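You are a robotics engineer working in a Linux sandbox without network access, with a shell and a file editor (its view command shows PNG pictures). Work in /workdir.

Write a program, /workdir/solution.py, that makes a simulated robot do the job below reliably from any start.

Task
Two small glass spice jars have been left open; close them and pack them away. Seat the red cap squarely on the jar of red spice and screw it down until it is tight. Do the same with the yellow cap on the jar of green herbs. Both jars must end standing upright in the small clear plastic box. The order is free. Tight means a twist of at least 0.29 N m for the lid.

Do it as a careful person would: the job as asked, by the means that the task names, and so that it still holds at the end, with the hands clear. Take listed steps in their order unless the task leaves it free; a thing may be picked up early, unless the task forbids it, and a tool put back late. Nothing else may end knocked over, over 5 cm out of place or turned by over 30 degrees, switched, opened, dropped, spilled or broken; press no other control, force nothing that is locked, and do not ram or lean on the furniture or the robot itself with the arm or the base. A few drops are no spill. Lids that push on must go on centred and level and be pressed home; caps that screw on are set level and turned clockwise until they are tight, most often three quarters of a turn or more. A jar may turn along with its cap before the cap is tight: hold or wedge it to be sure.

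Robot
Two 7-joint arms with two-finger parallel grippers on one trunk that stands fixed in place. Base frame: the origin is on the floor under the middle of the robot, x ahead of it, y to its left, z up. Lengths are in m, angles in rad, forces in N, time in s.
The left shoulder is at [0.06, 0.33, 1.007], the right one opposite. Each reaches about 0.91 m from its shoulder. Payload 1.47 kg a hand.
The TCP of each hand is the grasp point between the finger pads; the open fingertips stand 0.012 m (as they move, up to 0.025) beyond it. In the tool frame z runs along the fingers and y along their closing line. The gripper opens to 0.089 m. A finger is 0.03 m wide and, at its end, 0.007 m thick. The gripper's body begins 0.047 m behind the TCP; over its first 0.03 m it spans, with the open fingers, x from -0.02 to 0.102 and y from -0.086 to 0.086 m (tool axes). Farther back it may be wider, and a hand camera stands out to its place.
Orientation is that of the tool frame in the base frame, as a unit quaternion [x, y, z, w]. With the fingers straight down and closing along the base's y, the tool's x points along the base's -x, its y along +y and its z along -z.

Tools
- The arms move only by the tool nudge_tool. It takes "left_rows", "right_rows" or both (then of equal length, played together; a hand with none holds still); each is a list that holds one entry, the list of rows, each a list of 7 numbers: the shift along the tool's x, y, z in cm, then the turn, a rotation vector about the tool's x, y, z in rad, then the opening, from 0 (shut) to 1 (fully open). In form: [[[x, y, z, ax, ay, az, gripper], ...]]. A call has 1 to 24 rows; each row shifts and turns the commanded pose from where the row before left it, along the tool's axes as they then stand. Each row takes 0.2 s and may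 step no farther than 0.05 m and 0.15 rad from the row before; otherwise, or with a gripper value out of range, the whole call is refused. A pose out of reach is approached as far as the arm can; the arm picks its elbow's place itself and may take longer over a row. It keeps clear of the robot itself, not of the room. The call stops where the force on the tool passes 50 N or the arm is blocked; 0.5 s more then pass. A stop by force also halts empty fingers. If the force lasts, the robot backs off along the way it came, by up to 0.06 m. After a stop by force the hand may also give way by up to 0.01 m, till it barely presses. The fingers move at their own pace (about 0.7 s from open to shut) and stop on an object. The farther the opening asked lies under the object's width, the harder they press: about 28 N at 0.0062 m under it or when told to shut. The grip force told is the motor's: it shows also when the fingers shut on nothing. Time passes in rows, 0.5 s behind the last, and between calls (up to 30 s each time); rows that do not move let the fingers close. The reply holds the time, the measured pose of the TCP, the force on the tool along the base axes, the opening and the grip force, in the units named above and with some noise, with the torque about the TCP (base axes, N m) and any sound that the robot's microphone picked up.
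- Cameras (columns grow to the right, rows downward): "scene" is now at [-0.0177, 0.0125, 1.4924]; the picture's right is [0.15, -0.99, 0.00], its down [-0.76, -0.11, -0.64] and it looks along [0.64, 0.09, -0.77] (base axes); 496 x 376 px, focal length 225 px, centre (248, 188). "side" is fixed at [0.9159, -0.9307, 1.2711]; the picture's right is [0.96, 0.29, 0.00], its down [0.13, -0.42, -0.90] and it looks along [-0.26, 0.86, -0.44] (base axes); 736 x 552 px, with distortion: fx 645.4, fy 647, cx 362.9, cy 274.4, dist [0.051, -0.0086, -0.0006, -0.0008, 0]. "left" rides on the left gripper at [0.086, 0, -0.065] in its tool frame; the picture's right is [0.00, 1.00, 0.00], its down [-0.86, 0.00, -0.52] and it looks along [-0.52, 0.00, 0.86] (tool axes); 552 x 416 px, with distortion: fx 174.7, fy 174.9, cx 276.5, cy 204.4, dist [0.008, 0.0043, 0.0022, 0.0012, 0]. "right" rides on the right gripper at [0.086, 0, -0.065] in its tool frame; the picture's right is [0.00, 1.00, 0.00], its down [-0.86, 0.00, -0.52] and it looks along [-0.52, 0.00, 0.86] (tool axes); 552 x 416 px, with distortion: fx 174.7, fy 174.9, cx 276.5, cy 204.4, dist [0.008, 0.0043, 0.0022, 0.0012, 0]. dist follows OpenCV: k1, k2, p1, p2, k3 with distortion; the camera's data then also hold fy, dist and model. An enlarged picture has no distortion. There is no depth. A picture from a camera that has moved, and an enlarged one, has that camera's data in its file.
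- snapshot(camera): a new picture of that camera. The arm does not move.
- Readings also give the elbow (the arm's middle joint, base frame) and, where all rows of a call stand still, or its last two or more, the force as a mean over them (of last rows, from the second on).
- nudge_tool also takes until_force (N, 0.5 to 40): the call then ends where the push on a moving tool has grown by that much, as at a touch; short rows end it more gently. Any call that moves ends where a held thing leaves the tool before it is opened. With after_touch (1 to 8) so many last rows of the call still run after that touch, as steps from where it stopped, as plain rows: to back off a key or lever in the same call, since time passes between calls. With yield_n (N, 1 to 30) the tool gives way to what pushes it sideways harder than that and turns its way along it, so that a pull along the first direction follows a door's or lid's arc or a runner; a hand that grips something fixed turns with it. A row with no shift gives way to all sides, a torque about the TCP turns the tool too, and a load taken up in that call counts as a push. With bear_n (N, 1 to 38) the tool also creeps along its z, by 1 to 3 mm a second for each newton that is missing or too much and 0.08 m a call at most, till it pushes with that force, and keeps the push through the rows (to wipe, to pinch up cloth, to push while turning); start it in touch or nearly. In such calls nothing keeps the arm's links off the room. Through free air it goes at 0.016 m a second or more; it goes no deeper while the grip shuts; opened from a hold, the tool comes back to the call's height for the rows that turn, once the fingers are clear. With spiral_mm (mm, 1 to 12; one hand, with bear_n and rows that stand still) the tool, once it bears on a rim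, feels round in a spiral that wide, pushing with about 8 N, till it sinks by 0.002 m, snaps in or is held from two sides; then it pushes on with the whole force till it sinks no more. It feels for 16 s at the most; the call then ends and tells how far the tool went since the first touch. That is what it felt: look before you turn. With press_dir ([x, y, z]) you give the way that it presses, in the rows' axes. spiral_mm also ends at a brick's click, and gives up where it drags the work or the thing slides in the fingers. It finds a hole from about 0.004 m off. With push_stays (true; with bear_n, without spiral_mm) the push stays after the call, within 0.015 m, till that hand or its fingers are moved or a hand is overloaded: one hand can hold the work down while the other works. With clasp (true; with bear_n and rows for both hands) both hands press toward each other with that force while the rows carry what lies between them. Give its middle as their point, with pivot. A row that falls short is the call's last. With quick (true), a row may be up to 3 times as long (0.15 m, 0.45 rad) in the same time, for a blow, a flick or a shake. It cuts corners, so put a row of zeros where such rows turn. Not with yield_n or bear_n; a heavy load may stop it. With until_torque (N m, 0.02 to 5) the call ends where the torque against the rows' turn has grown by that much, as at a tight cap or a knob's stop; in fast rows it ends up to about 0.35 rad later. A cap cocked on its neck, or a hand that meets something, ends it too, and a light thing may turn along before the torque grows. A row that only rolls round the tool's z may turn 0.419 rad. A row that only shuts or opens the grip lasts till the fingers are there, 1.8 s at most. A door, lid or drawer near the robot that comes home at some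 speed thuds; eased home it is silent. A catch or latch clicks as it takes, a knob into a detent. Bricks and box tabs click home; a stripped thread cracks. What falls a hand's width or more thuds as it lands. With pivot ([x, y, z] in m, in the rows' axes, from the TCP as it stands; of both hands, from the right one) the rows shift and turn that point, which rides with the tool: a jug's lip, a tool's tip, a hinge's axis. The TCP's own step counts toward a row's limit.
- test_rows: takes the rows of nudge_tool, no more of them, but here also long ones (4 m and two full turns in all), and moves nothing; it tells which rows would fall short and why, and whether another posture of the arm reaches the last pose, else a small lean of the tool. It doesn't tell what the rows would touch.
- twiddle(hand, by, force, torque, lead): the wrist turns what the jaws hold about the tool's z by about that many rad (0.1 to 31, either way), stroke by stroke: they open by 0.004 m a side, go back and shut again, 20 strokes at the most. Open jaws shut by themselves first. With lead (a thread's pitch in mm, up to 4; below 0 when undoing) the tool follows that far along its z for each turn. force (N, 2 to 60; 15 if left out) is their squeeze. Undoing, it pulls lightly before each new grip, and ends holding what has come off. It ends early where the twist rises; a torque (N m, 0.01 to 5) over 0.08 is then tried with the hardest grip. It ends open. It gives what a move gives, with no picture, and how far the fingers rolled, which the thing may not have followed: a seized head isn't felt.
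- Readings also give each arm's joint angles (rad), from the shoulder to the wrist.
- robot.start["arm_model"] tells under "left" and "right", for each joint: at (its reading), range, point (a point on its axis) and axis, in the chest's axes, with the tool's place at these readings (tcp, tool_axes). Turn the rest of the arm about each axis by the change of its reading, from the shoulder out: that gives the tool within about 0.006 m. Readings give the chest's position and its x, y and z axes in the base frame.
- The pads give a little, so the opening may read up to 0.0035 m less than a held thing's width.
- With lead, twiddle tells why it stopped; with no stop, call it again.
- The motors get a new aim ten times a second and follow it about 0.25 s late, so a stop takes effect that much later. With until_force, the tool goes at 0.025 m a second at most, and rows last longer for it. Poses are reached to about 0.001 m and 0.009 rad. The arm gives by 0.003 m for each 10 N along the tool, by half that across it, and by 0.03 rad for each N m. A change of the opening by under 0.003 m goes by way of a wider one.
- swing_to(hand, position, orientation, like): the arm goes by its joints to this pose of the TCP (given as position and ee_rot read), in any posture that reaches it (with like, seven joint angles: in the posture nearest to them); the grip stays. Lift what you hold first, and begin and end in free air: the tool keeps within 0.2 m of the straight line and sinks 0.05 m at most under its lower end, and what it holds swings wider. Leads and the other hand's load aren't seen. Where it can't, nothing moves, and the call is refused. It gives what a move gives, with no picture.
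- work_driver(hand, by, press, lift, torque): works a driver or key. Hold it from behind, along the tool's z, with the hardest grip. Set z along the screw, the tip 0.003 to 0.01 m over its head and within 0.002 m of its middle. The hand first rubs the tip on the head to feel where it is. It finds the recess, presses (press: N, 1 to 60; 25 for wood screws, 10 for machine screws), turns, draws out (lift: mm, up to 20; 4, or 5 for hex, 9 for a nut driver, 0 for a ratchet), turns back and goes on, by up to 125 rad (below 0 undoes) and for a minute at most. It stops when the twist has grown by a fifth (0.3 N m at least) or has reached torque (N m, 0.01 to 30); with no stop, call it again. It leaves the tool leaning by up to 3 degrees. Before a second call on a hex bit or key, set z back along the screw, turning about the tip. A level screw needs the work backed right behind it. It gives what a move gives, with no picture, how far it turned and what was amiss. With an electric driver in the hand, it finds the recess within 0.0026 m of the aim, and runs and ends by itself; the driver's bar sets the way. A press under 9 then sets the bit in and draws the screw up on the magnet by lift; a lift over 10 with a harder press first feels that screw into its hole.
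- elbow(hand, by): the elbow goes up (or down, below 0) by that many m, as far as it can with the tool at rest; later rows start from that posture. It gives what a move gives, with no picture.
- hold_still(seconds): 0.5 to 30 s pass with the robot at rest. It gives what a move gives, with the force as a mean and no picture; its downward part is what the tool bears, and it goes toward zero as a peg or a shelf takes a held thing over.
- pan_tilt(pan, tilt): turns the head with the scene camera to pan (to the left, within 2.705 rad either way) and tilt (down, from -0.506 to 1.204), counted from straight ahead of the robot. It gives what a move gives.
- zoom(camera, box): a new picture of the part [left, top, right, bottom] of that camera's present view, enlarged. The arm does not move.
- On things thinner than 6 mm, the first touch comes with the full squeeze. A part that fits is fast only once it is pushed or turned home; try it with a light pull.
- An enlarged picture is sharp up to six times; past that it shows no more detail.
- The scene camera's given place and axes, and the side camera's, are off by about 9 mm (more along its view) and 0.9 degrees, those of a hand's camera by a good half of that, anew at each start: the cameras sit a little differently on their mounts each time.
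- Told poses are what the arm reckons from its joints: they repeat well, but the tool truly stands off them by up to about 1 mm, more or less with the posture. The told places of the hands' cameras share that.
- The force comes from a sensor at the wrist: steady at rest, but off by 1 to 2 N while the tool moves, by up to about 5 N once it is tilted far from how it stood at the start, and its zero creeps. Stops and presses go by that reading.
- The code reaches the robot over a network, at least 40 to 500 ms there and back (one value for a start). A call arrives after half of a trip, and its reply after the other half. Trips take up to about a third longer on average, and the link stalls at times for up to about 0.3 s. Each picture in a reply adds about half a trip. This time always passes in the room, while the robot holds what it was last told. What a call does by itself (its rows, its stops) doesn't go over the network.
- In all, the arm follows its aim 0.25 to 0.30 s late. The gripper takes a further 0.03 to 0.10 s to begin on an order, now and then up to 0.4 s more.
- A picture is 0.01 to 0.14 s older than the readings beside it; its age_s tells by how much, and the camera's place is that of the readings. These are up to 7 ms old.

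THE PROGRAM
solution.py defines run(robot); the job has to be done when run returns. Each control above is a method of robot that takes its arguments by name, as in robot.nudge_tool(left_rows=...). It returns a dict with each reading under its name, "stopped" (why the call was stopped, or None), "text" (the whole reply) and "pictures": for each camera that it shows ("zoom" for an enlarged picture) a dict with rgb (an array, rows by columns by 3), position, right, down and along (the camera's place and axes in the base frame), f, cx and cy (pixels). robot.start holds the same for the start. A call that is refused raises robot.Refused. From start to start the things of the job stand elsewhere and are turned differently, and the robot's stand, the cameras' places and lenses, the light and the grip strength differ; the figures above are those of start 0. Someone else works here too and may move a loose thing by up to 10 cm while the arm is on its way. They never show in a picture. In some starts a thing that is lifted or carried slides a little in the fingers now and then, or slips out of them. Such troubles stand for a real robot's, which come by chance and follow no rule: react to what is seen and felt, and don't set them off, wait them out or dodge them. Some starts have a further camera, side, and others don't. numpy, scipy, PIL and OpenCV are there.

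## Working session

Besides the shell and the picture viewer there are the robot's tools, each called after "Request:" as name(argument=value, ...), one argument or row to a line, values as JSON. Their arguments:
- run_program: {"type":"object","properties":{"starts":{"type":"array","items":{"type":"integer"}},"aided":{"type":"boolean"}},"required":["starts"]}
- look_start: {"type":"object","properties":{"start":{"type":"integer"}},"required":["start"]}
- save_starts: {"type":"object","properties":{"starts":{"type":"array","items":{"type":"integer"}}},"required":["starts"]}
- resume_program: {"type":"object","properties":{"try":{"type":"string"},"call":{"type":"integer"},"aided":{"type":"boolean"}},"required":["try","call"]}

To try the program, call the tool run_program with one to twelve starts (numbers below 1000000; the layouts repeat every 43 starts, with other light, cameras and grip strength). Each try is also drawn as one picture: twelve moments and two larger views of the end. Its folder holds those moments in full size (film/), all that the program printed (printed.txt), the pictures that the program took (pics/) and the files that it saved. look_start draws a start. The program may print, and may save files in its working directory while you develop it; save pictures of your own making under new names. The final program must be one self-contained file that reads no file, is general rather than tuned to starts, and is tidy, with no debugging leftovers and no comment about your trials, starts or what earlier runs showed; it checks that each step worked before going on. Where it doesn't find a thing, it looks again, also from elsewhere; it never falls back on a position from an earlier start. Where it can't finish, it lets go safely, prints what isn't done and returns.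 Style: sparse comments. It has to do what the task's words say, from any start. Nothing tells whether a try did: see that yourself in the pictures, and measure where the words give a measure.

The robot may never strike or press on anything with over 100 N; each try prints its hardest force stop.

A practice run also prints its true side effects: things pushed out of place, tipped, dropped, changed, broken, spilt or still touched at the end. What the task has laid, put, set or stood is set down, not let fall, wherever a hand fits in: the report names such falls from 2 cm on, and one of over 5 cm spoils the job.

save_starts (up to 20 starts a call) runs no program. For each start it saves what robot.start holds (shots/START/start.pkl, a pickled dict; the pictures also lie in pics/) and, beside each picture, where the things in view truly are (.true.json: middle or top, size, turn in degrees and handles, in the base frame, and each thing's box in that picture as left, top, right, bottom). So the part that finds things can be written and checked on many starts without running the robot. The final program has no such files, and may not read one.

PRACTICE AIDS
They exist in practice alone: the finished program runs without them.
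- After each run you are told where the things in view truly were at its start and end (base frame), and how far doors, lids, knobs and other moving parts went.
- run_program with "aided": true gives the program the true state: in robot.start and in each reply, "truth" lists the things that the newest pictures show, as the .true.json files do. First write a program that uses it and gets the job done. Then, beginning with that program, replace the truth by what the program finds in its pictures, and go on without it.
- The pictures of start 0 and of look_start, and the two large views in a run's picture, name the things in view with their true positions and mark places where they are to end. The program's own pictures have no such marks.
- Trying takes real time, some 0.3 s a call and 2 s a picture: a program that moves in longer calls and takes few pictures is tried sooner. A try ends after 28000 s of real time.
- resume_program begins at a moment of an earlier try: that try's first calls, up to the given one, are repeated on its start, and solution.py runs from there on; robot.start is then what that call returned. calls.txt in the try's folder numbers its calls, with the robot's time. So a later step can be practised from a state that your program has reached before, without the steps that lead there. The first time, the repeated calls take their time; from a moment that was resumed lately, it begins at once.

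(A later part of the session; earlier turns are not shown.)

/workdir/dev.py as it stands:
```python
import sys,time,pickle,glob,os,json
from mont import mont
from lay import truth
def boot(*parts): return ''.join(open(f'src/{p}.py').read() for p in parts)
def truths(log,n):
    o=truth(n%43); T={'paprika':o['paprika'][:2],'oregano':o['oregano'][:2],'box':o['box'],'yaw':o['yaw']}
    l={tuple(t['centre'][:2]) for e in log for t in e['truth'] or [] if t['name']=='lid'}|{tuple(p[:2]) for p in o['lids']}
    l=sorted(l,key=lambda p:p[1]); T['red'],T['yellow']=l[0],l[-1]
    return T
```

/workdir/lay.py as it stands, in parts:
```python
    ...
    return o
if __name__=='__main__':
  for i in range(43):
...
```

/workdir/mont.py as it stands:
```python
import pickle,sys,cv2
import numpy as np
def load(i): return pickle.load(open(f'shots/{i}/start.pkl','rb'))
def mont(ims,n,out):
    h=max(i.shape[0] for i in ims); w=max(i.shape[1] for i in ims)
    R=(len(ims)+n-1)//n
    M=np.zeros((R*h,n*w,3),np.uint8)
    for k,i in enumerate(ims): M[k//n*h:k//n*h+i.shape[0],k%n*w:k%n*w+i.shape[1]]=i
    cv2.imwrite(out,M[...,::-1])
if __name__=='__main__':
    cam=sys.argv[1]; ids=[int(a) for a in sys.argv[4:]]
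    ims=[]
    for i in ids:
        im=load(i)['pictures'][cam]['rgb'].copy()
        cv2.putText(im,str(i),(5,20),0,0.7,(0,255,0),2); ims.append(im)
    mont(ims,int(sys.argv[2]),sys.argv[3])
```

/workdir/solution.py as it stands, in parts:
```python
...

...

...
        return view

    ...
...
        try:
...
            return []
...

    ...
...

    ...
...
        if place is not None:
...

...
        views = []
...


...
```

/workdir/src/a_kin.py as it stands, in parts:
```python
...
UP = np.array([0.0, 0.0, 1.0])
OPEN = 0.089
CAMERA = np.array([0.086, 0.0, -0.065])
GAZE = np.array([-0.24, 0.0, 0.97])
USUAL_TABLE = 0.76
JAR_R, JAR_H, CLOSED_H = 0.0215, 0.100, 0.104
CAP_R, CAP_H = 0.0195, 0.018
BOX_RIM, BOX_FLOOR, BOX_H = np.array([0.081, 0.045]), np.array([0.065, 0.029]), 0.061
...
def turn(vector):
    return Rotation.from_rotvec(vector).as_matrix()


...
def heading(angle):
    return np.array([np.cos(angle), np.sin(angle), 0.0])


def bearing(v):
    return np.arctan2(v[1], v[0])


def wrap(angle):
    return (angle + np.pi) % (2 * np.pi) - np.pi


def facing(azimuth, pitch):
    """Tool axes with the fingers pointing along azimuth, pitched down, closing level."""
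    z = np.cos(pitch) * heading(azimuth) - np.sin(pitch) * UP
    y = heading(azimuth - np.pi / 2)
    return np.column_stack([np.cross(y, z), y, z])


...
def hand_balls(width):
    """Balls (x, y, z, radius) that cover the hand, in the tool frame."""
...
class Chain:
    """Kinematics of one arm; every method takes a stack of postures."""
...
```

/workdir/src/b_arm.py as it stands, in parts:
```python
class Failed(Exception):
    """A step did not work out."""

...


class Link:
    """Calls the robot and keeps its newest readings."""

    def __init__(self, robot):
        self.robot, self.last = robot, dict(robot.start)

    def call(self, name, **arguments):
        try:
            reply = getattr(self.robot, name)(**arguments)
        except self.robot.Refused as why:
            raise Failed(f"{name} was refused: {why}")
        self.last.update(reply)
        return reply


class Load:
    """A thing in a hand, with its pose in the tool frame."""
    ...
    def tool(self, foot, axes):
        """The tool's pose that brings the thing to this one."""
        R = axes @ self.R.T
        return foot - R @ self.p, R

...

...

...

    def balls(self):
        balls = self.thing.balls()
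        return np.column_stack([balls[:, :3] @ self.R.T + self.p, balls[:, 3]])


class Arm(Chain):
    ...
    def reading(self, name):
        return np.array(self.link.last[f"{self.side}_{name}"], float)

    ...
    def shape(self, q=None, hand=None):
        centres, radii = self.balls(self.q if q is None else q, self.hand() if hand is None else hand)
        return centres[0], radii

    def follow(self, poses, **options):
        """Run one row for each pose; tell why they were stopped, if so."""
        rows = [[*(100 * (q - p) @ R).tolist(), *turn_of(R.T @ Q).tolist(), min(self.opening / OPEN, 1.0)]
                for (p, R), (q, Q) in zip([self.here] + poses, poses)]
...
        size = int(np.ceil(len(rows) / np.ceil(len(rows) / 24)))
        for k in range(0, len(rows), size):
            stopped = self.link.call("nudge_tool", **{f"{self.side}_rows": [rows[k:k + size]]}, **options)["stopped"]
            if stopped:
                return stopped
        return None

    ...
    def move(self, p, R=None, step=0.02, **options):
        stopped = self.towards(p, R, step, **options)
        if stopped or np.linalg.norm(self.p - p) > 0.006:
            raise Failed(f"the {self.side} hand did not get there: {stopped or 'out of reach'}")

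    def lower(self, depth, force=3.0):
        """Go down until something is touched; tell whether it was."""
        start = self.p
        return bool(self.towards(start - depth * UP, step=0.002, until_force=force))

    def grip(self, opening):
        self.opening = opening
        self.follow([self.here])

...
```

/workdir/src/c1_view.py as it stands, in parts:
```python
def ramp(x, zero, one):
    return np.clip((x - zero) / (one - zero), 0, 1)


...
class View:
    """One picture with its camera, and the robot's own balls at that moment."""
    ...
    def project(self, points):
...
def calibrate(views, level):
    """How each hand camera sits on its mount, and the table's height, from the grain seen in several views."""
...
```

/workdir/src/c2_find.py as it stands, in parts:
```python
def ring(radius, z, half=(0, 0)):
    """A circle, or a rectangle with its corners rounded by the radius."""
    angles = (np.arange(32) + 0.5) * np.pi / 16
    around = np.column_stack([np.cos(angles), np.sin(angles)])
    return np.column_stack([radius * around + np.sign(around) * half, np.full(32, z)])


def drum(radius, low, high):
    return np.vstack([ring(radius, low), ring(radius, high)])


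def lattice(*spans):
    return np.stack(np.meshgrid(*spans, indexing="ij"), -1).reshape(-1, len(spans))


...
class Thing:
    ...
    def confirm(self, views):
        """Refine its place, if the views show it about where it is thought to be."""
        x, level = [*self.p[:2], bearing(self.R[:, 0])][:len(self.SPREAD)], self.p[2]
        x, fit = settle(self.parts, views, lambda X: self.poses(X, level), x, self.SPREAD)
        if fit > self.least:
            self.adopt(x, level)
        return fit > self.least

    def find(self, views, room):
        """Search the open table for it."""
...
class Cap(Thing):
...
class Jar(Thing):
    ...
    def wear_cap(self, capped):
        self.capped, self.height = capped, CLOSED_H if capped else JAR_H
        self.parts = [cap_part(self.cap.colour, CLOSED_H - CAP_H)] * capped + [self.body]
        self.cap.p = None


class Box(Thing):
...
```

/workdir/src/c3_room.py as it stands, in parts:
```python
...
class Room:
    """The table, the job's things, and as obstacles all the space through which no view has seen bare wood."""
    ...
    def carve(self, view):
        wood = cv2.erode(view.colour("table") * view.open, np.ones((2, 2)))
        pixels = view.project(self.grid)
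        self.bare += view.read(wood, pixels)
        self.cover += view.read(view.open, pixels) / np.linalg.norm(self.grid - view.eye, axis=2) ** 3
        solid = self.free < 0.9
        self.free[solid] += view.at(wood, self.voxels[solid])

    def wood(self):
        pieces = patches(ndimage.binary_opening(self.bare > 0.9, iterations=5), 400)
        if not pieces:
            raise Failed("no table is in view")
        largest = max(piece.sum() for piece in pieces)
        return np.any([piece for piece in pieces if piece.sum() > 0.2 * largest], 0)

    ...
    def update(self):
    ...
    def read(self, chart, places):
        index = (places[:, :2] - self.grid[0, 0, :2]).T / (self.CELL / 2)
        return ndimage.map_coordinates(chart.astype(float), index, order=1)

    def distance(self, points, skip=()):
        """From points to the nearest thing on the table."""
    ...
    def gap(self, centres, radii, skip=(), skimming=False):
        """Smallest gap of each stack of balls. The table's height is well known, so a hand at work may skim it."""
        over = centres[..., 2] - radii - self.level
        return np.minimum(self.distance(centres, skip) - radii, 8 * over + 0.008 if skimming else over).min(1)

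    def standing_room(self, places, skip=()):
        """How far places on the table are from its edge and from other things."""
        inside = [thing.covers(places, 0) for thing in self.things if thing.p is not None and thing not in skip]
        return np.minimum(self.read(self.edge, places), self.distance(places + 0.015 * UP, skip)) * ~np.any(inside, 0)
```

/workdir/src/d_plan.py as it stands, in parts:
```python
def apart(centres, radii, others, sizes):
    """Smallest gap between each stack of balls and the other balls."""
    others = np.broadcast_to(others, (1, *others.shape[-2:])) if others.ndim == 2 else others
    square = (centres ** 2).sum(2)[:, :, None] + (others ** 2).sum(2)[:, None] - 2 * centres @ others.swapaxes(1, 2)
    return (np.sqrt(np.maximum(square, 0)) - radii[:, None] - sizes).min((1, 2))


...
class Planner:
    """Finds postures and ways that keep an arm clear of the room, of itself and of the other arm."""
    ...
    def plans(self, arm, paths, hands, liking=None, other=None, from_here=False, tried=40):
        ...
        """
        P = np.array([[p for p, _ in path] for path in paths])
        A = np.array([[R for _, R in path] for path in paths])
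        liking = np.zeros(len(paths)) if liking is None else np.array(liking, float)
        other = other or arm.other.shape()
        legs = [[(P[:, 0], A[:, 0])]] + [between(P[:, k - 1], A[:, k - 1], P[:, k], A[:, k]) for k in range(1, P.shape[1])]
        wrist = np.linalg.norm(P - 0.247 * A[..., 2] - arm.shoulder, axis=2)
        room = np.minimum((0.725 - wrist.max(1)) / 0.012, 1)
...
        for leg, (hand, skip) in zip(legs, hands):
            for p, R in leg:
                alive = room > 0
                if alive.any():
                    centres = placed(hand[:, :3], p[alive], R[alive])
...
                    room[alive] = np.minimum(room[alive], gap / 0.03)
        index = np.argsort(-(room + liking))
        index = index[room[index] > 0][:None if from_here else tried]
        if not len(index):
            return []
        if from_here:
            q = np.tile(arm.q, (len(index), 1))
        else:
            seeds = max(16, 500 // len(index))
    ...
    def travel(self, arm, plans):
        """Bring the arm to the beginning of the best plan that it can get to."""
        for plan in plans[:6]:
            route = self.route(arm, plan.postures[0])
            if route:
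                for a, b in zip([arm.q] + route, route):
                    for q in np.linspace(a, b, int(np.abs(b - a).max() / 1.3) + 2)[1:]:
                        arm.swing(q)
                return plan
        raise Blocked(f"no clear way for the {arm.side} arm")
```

View /workdir/v/a.png

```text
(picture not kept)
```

```bash
cd /workdir && cat > src/e_look.py <<'EOF'


DOWN = np.pi / 2
COMPASS = np.arange(12) * np.pi / 6


class Scout:
    """Looks at the table with the hands' cameras."""

    def __init__(self, link, arms, things):
        self.link, self.arms, self.things = link, arms, things
        self.room = Room(USUAL_TABLE, things)
        self.planner = Planner(self.room)

    def view(self, arm, picture=None, loads=False):
        """A new view; with loads, what the hands hold counts as seen rather than as hiding the table."""
        picture = picture or self.link.call("snapshot", camera=arm.side)["pictures"][arm.side]
        own = [each.shape(hand=hand_balls(each.width) if loads else None) for each in self.arms]
        view = View(picture, arm.side, arm.mount, own)
        if arm.cast is not None:
            view.cast = arm.cast
        if not loads:
            self.room.carve(view)
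        return view

    def park(self, arm):
        side = np.sign(arm.shoulder[1])
        places = [arm.shoulder + offset for offset in ([0.26, 0.08 * side, 0.10], [0.30, 0.12 * side, 0.12])]
        if min(np.linalg.norm(arm.p - place) for place in places) > 0.02:
            paths = [[(place, facing(azimuth, DOWN))] for place in places for azimuth in COMPASS]
            self.planner.travel(arm, self.planner.plans(arm, paths, [(arm.hand(), ())]))

    def look_at(self, arm, target, aside, pitch, distance):
        """A view of the target from about this direction, counted from the shoulder's, in a list; none if out of reach."""
        self.park(arm.other)
        radial = bearing(target - arm.shoulder)
        choices = lattice([0, -0.3, 0.3, -0.6, 0.6], [0, -0.17, 0.17], [0, 0.06, 0.12, 0.2])
        axes = [facing(radial + aside + yaw, pitch + lean) for yaw, lean, _ in choices]
        paths = [[(target - back * heading(radial) - R @ (distance * GAZE + CAMERA), R)] for R, back in zip(axes, choices[:, 2])]
        plans = self.planner.plans(arm, paths, [(arm.hand(), ())], -np.abs(choices) @ [1, 1.4, 3])
        try:
            self.planner.travel(arm, [plan for plan in plans if plan.ease > 0.5])
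        except Blocked:
            return []
        return [self.view(arm)]

    def reachable(self, arm):
        return self.room.wood() & (np.linalg.norm((self.room.grid - arm.shoulder)[..., :2], axis=2) < 0.85)

    def look_further(self, arm):
        """A view of the part of the table that has been seen least."""
        wanted = ndimage.binary_erosion(self.reachable(arm), iterations=8)
        cover = np.where(wanted, ndimage.uniform_filter(self.room.cover, 17), np.inf)
        return self.look_at(arm, self.room.grid.reshape(-1, 3)[cover.argmin()], 0, 0.8, 0.4) if wanted.any() else []

    def survey(self):
        pictures = self.link.robot.start["pictures"]
        views = [self.view(arm, pictures[arm.side]) for arm in self.arms]
        self.room.carve(View(pictures["scene"]))
        for arm in self.arms[::-1]:
            middle = self.room.grid[self.reachable(arm)].mean(0)
            for direction in ((1.3, 0.84, 0.40), (0, 0.96, 0.42), (-1.3, 0.84, 0.40), (np.pi, DOWN, 0.38)):
                views += self.look_at(arm, middle, *direction)
            views += self.look_further(arm)
        mounts, level = calibrate(views, self.room.level)
        self.room = self.planner.room = Room(level, self.things)
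        for arm in self.arms:
            own = [view for view in views if view.side == arm.side]
            arm.mount, arm.cast = mounts[arm.side], np.median([view.cast for view in own], 0)
            for view in own:
                view.cast, view.maps = arm.cast, {}
                self.room.carve(view)
        self.room.update()
        for thing in self.things:
            thing.find(views, self.room)
        self.room.update()

    def nearest(self, place):
        return min(self.arms, key=lambda arm: np.linalg.norm(arm.shoulder - place))

    def tour(self, place):
        """Ever more views: first about the place, if there is one, then of all the table, then from other sides."""
        if place is not None:
            arm = self.nearest(place)
            yield self.look_at(arm, place, 0.8, 1.0, 0.32) + self.look_at(arm, place, -0.8, 1.0, 0.32)
            yield self.look_at(arm, place, np.pi, DOWN, 0.34)
        self.room.cover[self.room.edge > 0] = 1e-3
        for arm in self.arms * 2:
            yield self.look_further(arm) + self.look_further(arm)

    def seek(self, things, place):
        """Look until the things are found anew."""
        for thing in things:
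            thing.p = None
        views = []
        for more in self.tour(place):
            views = views[-4:] + more
            self.room.update()
            if len(views) > 1 and all([thing.p is not None or thing.find(views, self.room) for thing in things]):
                return self.room.update()
        raise Failed("I can't find the " + " or the ".join(thing.name for thing in things if thing.p is None))
EOF
cat > src/f_job.py <<'EOF'


HOLD_PITCH, HOLD_HEIGHT, HOLD_DEPTH = 0.175, 0.049, 0.009
CAP_GRIP, HOVER, SEATED, STROKE = 0.0265, 0.139, 0.088, 0.6
JAR_GRIP, BOX_BASE = 0.08, 0.004
TIGHT, ENOUGH = 0.40, 0.33
WIDE, LOOSE = 0.066, 0.053


def raised(pose, height):
    return pose[0] + height * UP, pose[1]


def holding(place, azimuth):
    """The way in to a level grip on a jar that leaves its neck free."""
    p, R = place + HOLD_HEIGHT * UP - HOLD_DEPTH * heading(azimuth), facing(azimuth, HOLD_PITCH)
    return [(p - back * heading(azimuth) + up * UP, R) for back, up in ((0.10, 0.13), (0.055, 0.02), (0, 0))]


def grasping(point, R):
    """The way in to a grip on that point."""
    return [(point - back * R[:, 2] + up * UP, R) for back, up in ((0.08, 0.07), (0.055, 0.0), (0, 0))]


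def over(place, height, azimuth):
    return place + height * UP, facing(azimuth, DOWN)


class Job:
    def __init__(self, robot):
        self.link = Link(robot)
        self.arms = left, right = Arm(self.link, "left"), Arm(self.link, "right")
        left.other, right.other = right, left
        self.jars, self.box = [Jar("spice", Cap("red")), Jar("herbs", Cap("yellow"))], Box()
        self.scout = Scout(self.link, self.arms, [*self.jars, *(jar.cap for jar in self.jars), self.box])
        self.planner = self.scout.planner

    room = property(lambda self: self.scout.room)

    def take(self, arm, thing, plan, opening):
        """Go in along the plan's first three poses, looking at each, and grip. Gives how far off the thing stood."""
        planned = thing.p
        self.scout.park(arm.other) if arm.other.opening else None
        arm.grip(opening)
        plan = self.planner.travel(arm, plan)
        for k, (p, R) in enumerate(plan.poses[:3]):
            arm.move(p + thing.p - planned, R, step=0.012, until_force=8 if k == 2 else None)
            if not thing.confirm([self.scout.view(arm)]) or np.linalg.norm(thing.p - planned) > 0.02:
                raise Failed(f"the {thing.name} is not where it was")
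        arm.move(p + thing.p - planned, R)
        arm.grip(0.0)
        if not 0.034 < arm.width < 0.046:
            raise Failed(f"the grip on the {thing.name} reads {arm.width:.3f} m")
        thing.p = thing.p - R[:, 1] * ((thing.p - arm.p) @ R[:, 1])
        return plan

    def lift(self, arm, thing):
        arm.load, thing.p = Load(thing, arm.here, (thing.p, thing.R)), None

    def carry(self, arm, poses):
        for p, R in poses:
            arm.move(p, R, step=0.015)
            if arm.width < 0.03:
                raise Failed(f"the {arm.load.thing.name} slipped out of the {arm.side} hand")

    def set_down(self, arm, floor):
        """Lower the load until it stands, at about that height."""
        foot = arm.load.pose(*arm.here)[0]
        if not arm.lower(foot[2] - floor + 0.01) or arm.width < 0.03:
            raise Failed(f"the {arm.load.thing.name} did not come to stand")
        foot = arm.load.pose(*arm.here)[0]
        if foot[2] > floor + 0.02:
            raise Failed(f"the {arm.load.thing.name} met something on its way down")
        arm.load.thing.p, arm.load.thing.R, arm.load = np.append(foot[:2], floor), np.eye(3), None

    def capping_plans(self, capper, jar, azimuth, other=None):
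        """Ways to fetch the cap, if it is not on yet, and to work it over the jar."""
        cap, station = jar.cap, jar.p
        work = [over(station, HOVER, azimuth)] + [over(station, SEATED + CAP_GRIP, azimuth + a) for a in (0, -STROKE, STROKE, 0)]
        loose = [(hand_balls(LOOSE), (jar, cap))] * 6
        work.append(over(station, 0.19, azimuth))
        if jar.capped:
            return self.planner.plans(capper, [work[-1:] + work], loose[:1] + loose, other=other)
        paths, liking = [], []
        for pick, side, height in lattice(COMPASS, [0, -0.8, 0.8, -1.6, 1.6], [0.045, HOVER, 0.19]):
            beside = station + 0.09 * heading(azimuth + side)
            paths.append(grasping(*over(cap.p, CAP_GRIP, pick)) + [
                over(cap.p, height, pick), over(beside, height, azimuth), over(beside, max(height, HOVER), azimuth), *work])
            liking.append(-2 * height - 0.03 * abs(wrap(pick - azimuth)) - np.linalg.norm(beside - cap.p))
        wide, shut = (hand_balls(WIDE), (cap,)), (hand_balls(2 * CAP_R), (cap,))
        load = Load(cap, over(cap.p, CAP_GRIP, 0), (cap.p, cap.R))
        laden = np.vstack([shut[0], load.balls()]), (cap,)
        return self.planner.plans(capper, paths, [wide] * 3 + [shut, laden, laden] + loose, liking, other)

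    def stations(self, jar):
        """Holders and places for the jar to be capped at, the handiest first."""
        shifts = [np.zeros(3)] + [far * heading(a) for far in (0.035, 0.07, 0.12) for a in COMPASS]
        places = jar.p + np.array(shifts)
        room = self.room.standing_room(places, [jar])
        options = []
        for holder in self.arms:
            for place, shift, free in zip(places, shifts, room):
                reach = np.linalg.norm((place - holder.other.shoulder)[:2])
                cost = 6 * np.linalg.norm(shift) + ramp(reach, 0.665, 0.72) + 0.2 * shift.any() + 0.3 * ramp(free, 0.09, 0.04)
                if not jar.capped:
                    cost += 0.7 * ramp(np.linalg.norm(place - jar.cap.p), 0.09, 0.055)
                    reach = max(reach, np.linalg.norm((jar.cap.p - holder.other.shoulder)[:2]))
                if reach < 0.72 and (free > 0.04 or not shift.any()):
                    options.append((cost + 0.2 * reach, holder, place))
        return [option[1:] for option in sorted(options, key=lambda option: option[0])]

    def arrange(self, jar):
        """Choose who holds the jar, from which side and where, so that the other hand can cap it."""
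        home, best = jar.p, (0.0, None, None)
        wide, shut = hand_balls(OPEN), hand_balls(2 * JAR_R)
        laden = np.vstack([shut, Load(jar, raised(holding(home, 0)[2], -0.004), (home, jar.R)).balls()])
        hands = [(wide, ()), (wide, ()), (wide, (jar,)), (laden, (jar,)), (wide, (jar,)), (wide, (jar,))]
        for rank, (holder, station) in enumerate(self.stations(jar)[:14]):
            azimuths = bearing(home - holder.shoulder) + np.linspace(-2, 2, 21)
            paths = [holding(home, a) + holding(station, a)[::-1] for a in azimuths]
            plans = self.planner.plans(holder, paths, hands)
            jar.p = station
            for index in list(dict.fromkeys(plan.index for plan in plans))[:3]:
                alike = [plan for plan in plans if plan.index == index]
                other = holder.shape(alike[0].postures[3], shut)
                cappings = self.capping_plans(holder.other, jar, azimuths[index], other)
                ease = min(alike[0].ease, cappings[0].ease) if cappings else 0
                best = max(best, (ease, holder, alike), key=lambda option: option[0])
                if best[0] > 0.5:
                    break
            jar.p = home
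            if best[0] > 0.5 - 0.05 * rank:
                break
        if not best[0]:
            raise Blocked(f"there is no room to cap the {jar.name}")
        return best[1:]

    def close(self, jar):
        for arm in self.arms:
            self.scout.park(arm)
        holder, plans = self.arrange(jar)
        capper = holder.other
        plan = self.take(holder, jar, plans, OPEN)
        azimuth, shift = bearing(holder.R[:, 2]), plan.poses[3][0] - plan.poses[2][0]
        if shift.any():
            self.lift(holder, jar)
            start = raised(holder.here, 0.005)
            self.carry(holder, [start, (start[0] + shift, start[1])])
            self.set_down(holder, self.room.level)
        self.room.update()
        plans = self.capping_plans(capper, jar, azimuth)
        if jar.capped:
            capper.grip(LOOSE)
            self.planner.travel(capper, plans)
            capper.move(*over(jar.p, SEATED + CAP_GRIP, azimuth), step=0.01, until_force=8)
            capper.grip(0.0)
        else:
            plan = self.take(capper, jar.cap, plans, WIDE)
            self.lift(capper, jar.cap)
            self.carry(capper, [(capper.p * [1, 1, 0] + plan.poses[3][0] * UP, capper.R)] + plan.poses[4:7])
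            self.seat(capper, jar)
        self.screw(capper, jar, azimuth)
        capper.grip(WIDE)
        capper.move(*over(jar.p, 0.19, azimuth))
        self.inspect(holder, jar)
        holder.grip(OPEN)
        for pose in holding(jar.p, azimuth)[1::-1]:
            holder.move(*pose)

    def seat(self, capper, jar):
        load = capper.load
        load.refit(capper, [self.scout.view(arm, loads=True) for arm in self.arms])
        axes = load.pose(*capper.here)[1]
        level = turn(np.cross(axes[:, 2], UP)) @ axes
        capper.move(*load.tool(jar.p + (JAR_H + 0.006) * UP, level), step=0.005)

        def height():
            return load.pose(*capper.here)[0][2] - jar.p[2]

        capper.lower(height() - SEATED + 0.008, 2.5)
        if height() > SEATED + 0.005:
            capper.follow([capper.here] * 6, bear_n=6, spiral_mm=6)
        if abs(height() - SEATED) > 0.005 or capper.width < 0.03:
            raise Failed(f"the {jar.cap.name} did not go on")
        jar.p = np.append(load.pose(*capper.here)[0][:2], jar.p[2])
        jar.wear_cap(True)
        capper.load = None

    def wind(self, arm, axis, angle, **options):
        """Turn the hand clockwise about the vertical through the axis."""
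        p, R = arm.here
        n = int(angle / 0.1) + 1
        spins = [turn(-angle * k / n * UP) for k in range(1, n + 1)]
        return arm.follow([(axis + spin @ (p - axis), spin @ R) for spin in spins], **options)

    def screw(self, capper, jar, azimuth):
        def left_to_turn():
            return wrap(bearing(capper.R[:, 0]) - azimuth) + STROKE

        rest, turned = capper.twist(), 0.0
        for _ in range(14):
            before, twist = left_to_turn(), 0.0
            self.wind(capper, jar.p, before, bear_n=5, until_torque=0.12)
            twist = most = capper.twist() - rest
            while twist < TIGHT and left_to_turn() > 0.02:
                self.wind(capper, jar.p, np.clip(0.5 * (TIGHT - twist), 0.02, min(0.1, left_to_turn())))
                twist = capper.twist() - rest
                most = max(most, twist)
            turned += before - left_to_turn()
            if most > ENOUGH:
                return
            capper.grip(LOOSE)
            capper.move(*over(jar.p, SEATED + CAP_GRIP, azimuth + STROKE))
            rest = capper.twist()
            capper.grip(0.0)
            if not 0.034 < capper.width < 0.043:
                raise Failed(f"the grip on the {jar.cap.name} reads {capper.width:.3f} m")
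        raise Failed(f"the {jar.cap.name} does not get tight")

    def inspect(self, holder, jar):
        jar.tight = True

    def slots(self):
        """Free places in the box, and how good they are: the far end is best filled first."""
        along = self.box.R[:, 0] * np.sign(self.box.R[:, 0] @ (self.box.p - self.scout.nearest(self.box.p).shoulder))
        taken = [(jar.p - self.box.p) @ along for jar in self.jars if jar.packed]
        offsets = [(0.036, 0.0), (0.027, -0.03), (0.018, -0.15), (-0.036, -0.3), (-0.027, -0.33), (-0.018, -0.45)]
        if taken:
            offsets = [(o, 4 * abs(o - taken[0])) for o, _ in offsets if abs(o - taken[0]) > 0.05]
        return [(self.box.p + o * along + BOX_BASE * UP, liking) for o, liking in offsets]

    def deliveries(self, load, tool, targets, clear):
        """Paths that bring the load to a target: low at first, then up to the clear height, over and down."""
        start, axes = load.pose(*tool)
        paths, likings = [], []
        for target, liking in targets:
            away = (start - target) * [1, 1, 0]
            for spin, near in lattice([0, -0.5, 0.5, -1.0, 1.0], [0.14, 0.2, 1.0]):
                turned = turn(spin * UP) @ axes
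                rise = target * [1, 1, 0] + away * min(1, near / (np.linalg.norm(away) + 1e-6))
                low, high = max(start[2], self.room.level + 0.02) * UP, (self.room.level + clear) * UP
                feet = [(start * [1, 1, 0] + low, axes), (rise + low, axes if near == 1 else turned),
                        (rise + high, axes if near == 1 else turned), (target * [1, 1, 0] + high, turned), (target, turned)]
                path = [load.tool(*foot) for foot in feet]
                paths.append(path + grasping(*path[-1])[1::-1])
                likings.append(liking - 0.05 * abs(spin) - 0.5 * np.linalg.norm((rise - target)[:2]))
        thing = load.thing
        shut, loose = hand_balls(2 * thing.radius), hand_balls(LOOSE)
        laden = np.vstack([shut, load.balls()])
        return paths, [(hand, (thing,)) for hand in (shut, laden, laden, laden, loose, loose, loose)], likings

    def moving_plans(self, thing, targets, clear):
        """An arm, and its ways to grip a standing thing and to set it on one of the targets."""
        best, wide = (-np.inf, None, None), (hand_balls(WIDE), (thing,))
        for arm in sorted(self.arms, key=lambda arm: np.linalg.norm(arm.shoulder - targets[0][0])):
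            for rank, pitch in enumerate((DOWN, 1.15, 0.85, 0.6, 0.42, 0.28)):
                paths, likings = [], []
                for azimuth in bearing(thing.p - arm.shoulder) + COMPASS:
                    way_in = grasping(thing.p + JAR_GRIP * UP, facing(azimuth, pitch))
                    load = Load(thing, way_in[-1], (thing.p, turn(azimuth * UP)))
                    ways, hands, liking = self.deliveries(load, way_in[-1], targets, clear)
                    paths, likings = paths + [way_in + way for way in ways], likings + liking
                plans = self.planner.plans(arm, paths, [wide] * 3 + hands, likings)
                if plans:
                    merit = plans[0].ease + likings[plans[0].index] - max(likings)
                    best = max(best, (merit, arm, plans), key=lambda option: option[0])
                if best[0] > 0.4 - 0.05 * rank:
                    return best[1:]
        if best[1] is None:
            raise Blocked(f"there is no way to move the {thing.name}")
        return best[1:]

    def pack(self, jar):
        box = self.box
        views = self.scout.look_at(self.scout.nearest(box.p), box.p, 0, 1.1, 0.3)
        if not box.confirm(views):
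            raise Failed("the box is not where it was")
        self.room.update()
        arm, plans = self.moving_plans(jar, self.slots(), BOX_H + 0.025)
        planned, seen = jar.p, box.p
        plan = self.take(arm, jar, plans, WIDE)
        offset = arm.p - plan.poses[2][0] - (jar.p - planned)
        self.lift(arm, jar)
        poses = [(p + offset, R) for p, R in plan.poses[3:]]
        self.carry(arm, [(poses[0][0] + arm.load.pose(*arm.here)[0] - planned, poses[0][1])] + poses[1:3])
        for pose in (poses[3], poses[3]):
            if not box.confirm([self.scout.view(arm)] + views) or np.linalg.norm(box.p - seen) > 0.015:
                raise Failed("the box is not where it was")
            self.carry(arm, [(pose[0] + box.p - seen, pose[1])])
        self.carry(arm, [(poses[4][0] + box.p - seen + 0.02 * UP, poses[4][1])])
        self.set_down(arm, self.room.level + BOX_BASE)
        arm.grip(LOOSE)
        for pose in grasping(*arm.here)[1::-1]:
            arm.move(*pose, step=0.01)
        jar.packed = jar.confirm([self.scout.view(arm)])

    def work(self):
        self.scout.survey()
        missing = [thing for thing in self.scout.things if thing.p is None]
        if missing:
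            self.scout.seek(missing, None)
        for jar in self.jars:
            self.close(jar)
            self.pack(jar)
        for arm in self.arms:
            self.scout.park(arm)


def run(robot):
    Job(robot).work()
EOF
python3 - <<'EOF'
s=open('/workdir/src/b_arm.py').read()
s=s.replace('''class Link:''','''class Blocked(Failed):
    """There is no way to do a step; nothing was moved."""


class Link:''')
s=s.replace('''    def balls(self):
        balls = self.thing.balls()''','''    def refit(self, arm, views):
        """Find how the thing sits in the fingers now: it may have slid along them or tipped between them."""
        p, R = arm.here
        pivot = self.p + self.R[:, 2] * np.clip(-self.p @ self.R[:, 2], 0, self.thing.height)

        def local(X):
            tips = turn(X[:, 2:] * [0, 1, 0])
            return pivot + tips @ (self.p - pivot) + X[:, :2] @ [[1, 0, 0], [0, 0, 1]], tips @ self.R

        x, fit = settle(self.thing.parts, views, lambda X: (p + local(X)[0] @ R.T, R @ local(X)[1]), [0, 0, 0], [0.01, 0.01, 0.2])
        if fit < 0.6 * self.thing.least:
            raise Failed(f"the {self.thing.name} is not to be seen in the {arm.side} hand")
        self.p, self.R = (stack[0] for stack in local(x[None]))

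    def balls(self):
        balls = self.thing.balls()''')
s=s.replace('''        size = int(np.ceil(len(rows)''','''        options = {name: value for name, value in options.items() if value is not None}
        size = int(np.ceil(len(rows)''')
open('/workdir/src/b_arm.py','w').write(s)
s=open('/workdir/src/d_plan.py').read()
s=s.replace('raise Failed(f"no clear way','raise Blocked(f"no clear way')
s=s.replace('''                    gap = np.minimum(self.room.gap(centres, hand[:, 3], skip, True), apart(centres, hand[:, 3], *other) + 0.012)
''','''                    gap = np.minimum(self.room.gap(centres, hand[:, 3], skip, True), apart(centres, hand[:, 3], *near) + 0.012)
''')
s=s.replace('''        for leg, (hand, skip) in zip(legs, hands):
''','''        close = spatial.distance.cdist(other[0], P.reshape(-1, 3)[::7]).min(1).argsort()
        near = [column[close[:40]] for column in other]
        for leg, (hand, skip) in zip(legs, hands):
''',1)
open('/workdir/src/d_plan.py','w').write(s)
EOF
cat > src/x_log.py <<'EOF'


# ---- development logging ----
import time, traceback, pickle
np.set_printoptions(precision=1, suppress=True, linewidth=200)
DEV = dict(truth={}, link=None, snaps=[])
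def say(*a):
    print(f"[{DEV['link'].last['t']:6.1f}]", *a)
_call = Link.call
def call(self, name, **k):
    DEV['link'] = self
    r = _call(self, name, **k)
    if r.get('truth'): DEV['truth'] = r['truth']
    if name == 'snapshot':
        arms = DEV['job'].arms
        DEV['snaps'].append(dict(t=r['t'], side=k['camera'], pic=r['pictures'][k['camera']], truth=r.get('truth'), tag=DEV.get('tag'),
            state={a.side: (a.q, a.width, a.p, a.R, a.mount, a.cast) for a in arms}, level=DEV['job'].room.level))
    extra = [l for l in r['text'].split('\n') if l and not any(l.startswith(x) for x in ('t:', 'left_', 'right_', 'chest', 'head', 'truth')) and 'allow a turn' not in l and 'changed by as much' not in l and name != 'snapshot']
    if extra: say('   text', name, [e[:170] for e in extra])
    return r
Link.call = call
def true_of(thing, near):
    key = {'jar of spice': 'paprika', 'jar of herbs': 'oregano', 'box': 'food box'}.get(thing.name, 'lid')
    c = [t for t in DEV['truth'] if t['name'].startswith(key)]
    c.sort(key=lambda t: np.linalg.norm(np.array(t.get('centre', t.get('top'))) - near))
    return c[0] if c else None
def err(thing, p, R=np.eye(3)):
    t = true_of(thing, p)
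    if t is None: return 'no truth'
    if 'top' in t: return f"{(p - t['top'])[:2] * 1000} yaw {(np.degrees(bearing(R[:, 0])) - t['yaw'] + 90) % 180 - 90:.1f}"
    h = CAP_H if isinstance(thing, Cap) else JAR_H
    return f"{(p + R[:, 2] * h / 2 - t['centre']) * 1000} tilt {t['tilt']}/{np.degrees(np.arccos(min(R[2, 2], 1))):.0f}"
_settle = settle
def settle(*a):
    r = _settle(*a); DEV['fit'] = r; return r
def wrap_(cls, name, after=None, before=None):
    f = getattr(cls, name)
    def g(self, *a, **k):
        t = time.process_time()
        if before: before(self, *a, **k)
        r = f(self, *a, **k)
        if after:
            m = after(self, r, *a, **k)
            if m: say(name, m, f'({time.process_time() - t:.0f}s)' if time.process_time() - t > 2 else '')
        return r
    setattr(cls, name, g)
wrap_(Thing, 'confirm', lambda s, r, v: f"{s.name} {r} fit {DEV['fit'][1]:.2f} err {err(s, s.p, s.R)}")
wrap_(Thing, 'find', lambda s, r, v, room: f"{s.name} {r} {np.round(s.p, 3).tolist() if r else ''}")
wrap_(Load, 'refit', lambda s, r, arm, v: f"{s.thing.name} x {DEV['fit'][0] * [1000, 1000, 57.3]} fit {DEV['fit'][1]:.2f} err {err(s.thing, *s.pose(*arm.here))}")
wrap_(Job, 'arrange', lambda s, r, jar: f"{jar.name} holder {r[0].side} az {np.degrees(bearing(r[1][0].poses[2][1][:, 2])):.0f} shift {(r[1][0].poses[3][0] - r[1][0].poses[2][0]) * 1000} ease {r[1][0].ease:.2f}")
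wrap_(Job, 'moving_plans', lambda s, r, th, *a: f"{r[0].side} pitch {np.degrees(np.arcsin(-r[1][0].poses[2][1][2, 2])):.0f} ease {r[1][0].ease:.2f}")
wrap_(Job, 'take', lambda s, r, arm, th, *a: f"{th.name} ease {r.ease:.2f} w {arm.width} F {arm.reading('gripper_force')} force {arm.reading('force')} err {err(th, th.p)}")
wrap_(Job, 'seat', lambda s, r, c, jar: f"z {(c.p[2] - jar.p[2] - CAP_GRIP) * 1000:.1f} force {c.reading('force')} err {err(jar, jar.p)}")
wrap_(Job, 'set_down', lambda s, r, arm, f: f"z {(arm.p[2] - f) * 1000:.1f} force {arm.reading('force')}")
TW = []
def _tw(s, r): TW.append(f"{np.degrees(bearing(s.R[:, 0])):.0f}:{r:.2f}" + (f"/{np.linalg.norm(s.reading('force')[:2]):.0f}N" if np.linalg.norm(s.reading('force')[:2]) > 5 else ''))
wrap_(Arm, 'twist', _tw)
wrap_(Job, 'screw', lambda s, r, c, jar, az: f"z {(c.p[2] - jar.p[2] - CAP_GRIP) * 1000:.1f} " + ' '.join(TW), before=lambda *a: TW.clear())
wrap_(Scout, 'survey', lambda s, r: f"level {s.room.level:.4f}")
wrap_(Scout, 'look_at', lambda s, r, arm, *a: '' if r else f'{arm.side} FAILED {a}')
_init = Job.__init__
def init(self, robot):
    _init(self, robot); DEV['job'] = self; DEV['link'] = self.link
Job.__init__ = init
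_run = run
def run(robot):
    try:
        _run(robot)
    except Exception:
        print(' '.join(TW)); traceback.print_exc(limit=-4); say('ABORT', traceback.format_exc(limit=-3))
    say('cpu', round(time.process_time()))
    pickle.dump(DEV['snaps'], open('snaps.pkl', 'wb'))
EOF
cat > mk.sh <<'EOF'
#!/bin/sh
cd /workdir
P="src/a_kin.py src/b_arm.py src/c1_view.py src/c2_find.py src/c3_room.py src/d_plan.py src/e_look.py src/f_job.py"
if [ "$1" = final ]; then cat $P > solution.py; else cat $P src/x_log.py > solution.py; fi
python3 -m py_compile solution.py && wc -l solution.py
EOF
chmod +x mk.sh; ./mk.sh
```

```text
1338 solution.py
```

Request:
run_program(
  starts=[6],
  aided=true,
)

```text
start 6: the program ran to its end; ended at 5 s after 3 calls; force stops 0; side effects: none; picture: runs/011_start6/film.png
truly, at the start (base frame, m): paprika jar middle [0.533, -0.003, 0.81], turned -151.0 degrees; oregano jar middle [0.46, 0.12, 0.81], turned -150.0 degrees; food box top [0.728, -0.149, 0.764], turned 143.0 degrees; lid middle [0.396, 0.156, 0.769], turned -45.0 degrees; serving plate middle [0.583, 0.407, 0.772], turned -45.0 degrees; lid middle [0.608, -0.07, 0.769], turned -45.0 degrees; left table drawer middle [0.6, 0.106, 0.661], slid to 0.0 (shut 0.0, open 0.32); food box middle [0.728, -0.149, 0.79], turned 143.0 degrees; glass pan lid middle [0.802, 0.181, 0.796], turned -15.0 degrees
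truly, at the end (base frame, m): paprika jar middle [0.533, -0.003, 0.81], turned -151.0 degrees; oregano jar middle [0.46, 0.12, 0.81], turned -150.0 degrees; food box top [0.728, -0.149, 0.764], turned 143.0 degrees; food box middle [0.728, -0.149, 0.79], turned 143.0 degrees; lid middle [0.608, -0.07, 0.769], turned -45.0 degrees; less heat key middle [0.965, -0.095, 0.822], slid to -0.0 (shut 0.0, open 0.002); serving plate middle [0.583, 0.407, 0.772], turned -45.0 degrees; glass pan lid middle [0.802, 0.181, 0.796], turned -15.0 degrees; more heat key middle [1.042, -0.174, 0.822], slid to -0.0 (shut 0.0, open 0.002); left table drawer middle [0.6, 0.106, 0.661], slid to 0.0 (shut 0.0, open 0.32)
truly, parts that move: left table drawer slides from 0 (shut) to 320 (open) mm: 0 at the start, 0 to 0 on the way, 0 at the end; less heat key slides from 0 (shut) to 2 (open) mm: -0 at the start, -0 to -0 on the way, -0 at the end; more heat key slides from 0 (shut) to 2 (open) mm: -0 at the start, -0 to -0 on the way, -0 at the end

Traceback (most recent call last):
  File "solution.py", line 1307, in g
    r = f(self, *a, **k)
  File "solution.py", line 900, in look_at
    return [self.view(arm)]
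            ~~~~~~~~~^^^^^
  File "solution.py", line 872, in view
    picture = picture or self.link.call("snapshot", camera=arm.side)["pictures"][arm.side]
                         ~~~~~~~~~~~~~~^^^^^^^^^^^^^^^^^^^^^^^^^^^^^
  File "solution.py", line 1282, in call
    DEV['snaps'].append(dict(t=r['t'], side=k['camera'], pic=r['pictures'][k['camera']], truth=r.get('truth'), tag=DEV.get('tag'),
                               ~^^^^^
KeyError: 't'
[   5.2] ABORT Traceback (most recent call last):
  File "solution.py", line 900, in look_at
    return [self.view(arm)]
            ~~~~~~~~~^^^^^
  File "solution.py", line 872, in view
    picture = picture or self.link.call("snapshot", camera=arm.side)["pictures"][arm.side]
                         ~~~~~~~~~~~~~~^^^^^^^^^^^^^^^^^^^^^^^^^^^^^
  File "solution.py", line 1282, in call
    DEV['snaps'].append(dict(t=r['t'], side=k['camera'], pic=r['pictures'][k['camera']], truth=r.get('truth'), tag=DEV.get('tag'),
                               ~^^^^^
KeyError: 't'

[   5.2] cpu 1
```

```bash
cd /workdir && sed -i "s/dict(t=r\['t'\], side/dict(t=self.last['t'], side/; s/print(' '.join(TW)); traceback.print_exc(limit=-4); say/print(' '.join(TW)); say/" src/x_log.py && ./mk.sh
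```

```text
1338 solution.py
```

Request:
run_program(
  starts=[6],
  aided=true,
)

```text
start 6: the program ran to its end; ended at 107 s after 55 calls; force stops 0; side effects: spice jar is still touched; picture: runs/012_start6/film.png
truly, at the start (base frame, m): paprika jar middle [0.533, -0.003, 0.81], turned -151.0 degrees; oregano jar middle [0.46, 0.12, 0.81], turned -150.0 degrees; food box top [0.728, -0.149, 0.764], turned 143.0 degrees; lid middle [0.396, 0.156, 0.769], turned -45.0 degrees; serving plate middle [0.583, 0.407, 0.772], turned -45.0 degrees; lid middle [0.608, -0.07, 0.769], turned -45.0 degrees; left table drawer middle [0.6, 0.106, 0.661], slid to 0.0 (shut 0.0, open 0.32); food box middle [0.728, -0.149, 0.79], turned 143.0 degrees; glass pan lid middle [0.802, 0.181, 0.796], turned -15.0 degrees
truly, at the end (base frame, m): paprika jar middle [0.536, -0.005, 0.81], turned -152.0 degrees; oregano jar middle [0.46, 0.12, 0.81], turned -150.0 degrees; food box top [0.728, -0.149, 0.764], turned 143.0 degrees; lid middle [0.608, -0.07, 0.769], turned -45.0 degrees; food box middle [0.728, -0.149, 0.79], turned 143.0 degrees; lid middle [0.396, 0.156, 0.769], turned -45.0 degrees; glass pan lid middle [0.802, 0.181, 0.796], turned -15.0 degrees; less heat key middle [0.965, -0.095, 0.822], slid to -0.0 (shut 0.0, open 0.002); serving plate middle [0.583, 0.407, 0.772], turned -45.0 degrees
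truly, parts that move: left table drawer slides from 0 (shut) to 320 (open) mm: 0 at the start, 0 to 0 on the way, 0 at the end; less heat key slides from 0 (shut) to 2 (open) mm: -0 at the start, -0 to -0 on the way, -0 at the end; more heat key slides from 0 (shut) to 2 (open) mm: -0 at the start, -0 to -0 on the way, -0 at the end; dial turns from 0 (shut) to 355 (open) degrees: 0 at the start, 0 to 0 on the way, 0 at the end
[  63.2] find jar of spice True [0.531, -0.001, 0.759] 
[  63.2] find jar of herbs True [0.46, 0.122, 0.759] 
[  63.2] find red cap True [0.609, -0.069, 0.759] 
[  63.2] find yellow cap True [0.396, 0.157, 0.759] 
[  63.2] find box True [0.728, -0.148, 0.759] 
[  63.2] survey level 0.7594 (17s)
[  79.9] arrange jar of spice holder left az 34 shift [0. 0. 0.] ease 1.00 (2s)
[  87.4] confirm jar of spice True fit 0.41 err [ 1.5  3.4 -0.6] tilt 0/0 
[  90.6] confirm jar of spice True fit 0.52 err [ 2.5  5.2 -0.6] tilt 0/0 
[  94.1] confirm jar of spice True fit 0.39 err [ -8.9 -10.5  -0.6] tilt 0/0 
[  97.3] take jar of spice ease 1.00 w 0.0424 F 18.9 force [-0.4 -0.1 -0.1] err [-12.3  -7.9  -0.6] tilt 2/0 
[ 106.9] confirm red cap False fit 0.00 err [ 0.8  0.6 -0.6] tilt 0/0 

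[ 106.9] ABORT Traceback (most recent call last):
  File "solution.py", line 1114, in close
    plan = self.take(capper, jar.cap, plans, WIDE)
  File "solution.py", line 1307, in g
    r = f(self, *a, **k)
  File "solution.py", line 1005, in take
    raise Failed(f"the {thing.name} is not where it was")
<run_path>.Failed: the red cap is not where it was

[ 106.9] cpu 22
```

```bash
cd /workdir && cat > sn.py <<'EOF'
"""sn.py RUN ncols idx... : montage of a run's snapshots with the true outlines"""
from dev import *
exec(boot('a_kin','b_arm','c1_view','c2_find'))
START=pickle.load(open('shots/0/start.pkl','rb'))
def snaps(run): return pickle.load(open(glob.glob(f'runs/{run}*/snaps.pkl')[0],'rb'))
CH={s:Chain(START,s) for s in ('left','right')}
def mkview(e,masked=True):
    own=[]
    for s,(q,w,p,R,m,c) in e['state'].items():
        h=hand_balls(w); own.append((h[:,:3]@R.T+p,h[:,3]))
    st=e['state'][e['side']]
    v=View(e['pic'],e['side'],st[4],own if masked else ())
    if st[5] is not None: v.cast=st[5]
    return v
if __name__=='__main__':
    S=snaps(sys.argv[1]); ims=[]; print(len(S))
    for k in map(int,sys.argv[3:]):
        e=S[k]; v=mkview(e); im=v.rgb.copy(); im[v.open<0.5]=im[v.open<0.5]*0.8+[0,0,40]; im=im.astype(np.uint8)
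        for t in e['truth'] or []:
            if t['name']=='lid': c=drum(CAP_R,-0.009,0.009)
            elif t['name'].endswith('jar'): c=np.vstack([drum(JAR_R,-0.05,0.017),ring(0.0168,0.05)])
            else: continue
            if os.environ.get('NO'): continue
            for x,y in v.project(c+t['centre'])[::2]: cv2.circle(im,(int(x*16),int(y*16)),10,(0,255,255),-1,16,4)
        cv2.putText(im,f"{k%len(S)} {e['side']} {e['t']}",(5,20),0,0.6,(0,255,0),2); ims.append(im)
    mont(ims,int(sys.argv[2]),'v/a.png')
EOF
python3 sn.py 012 2 -4 -3 -2 -1
```

```text
14
```

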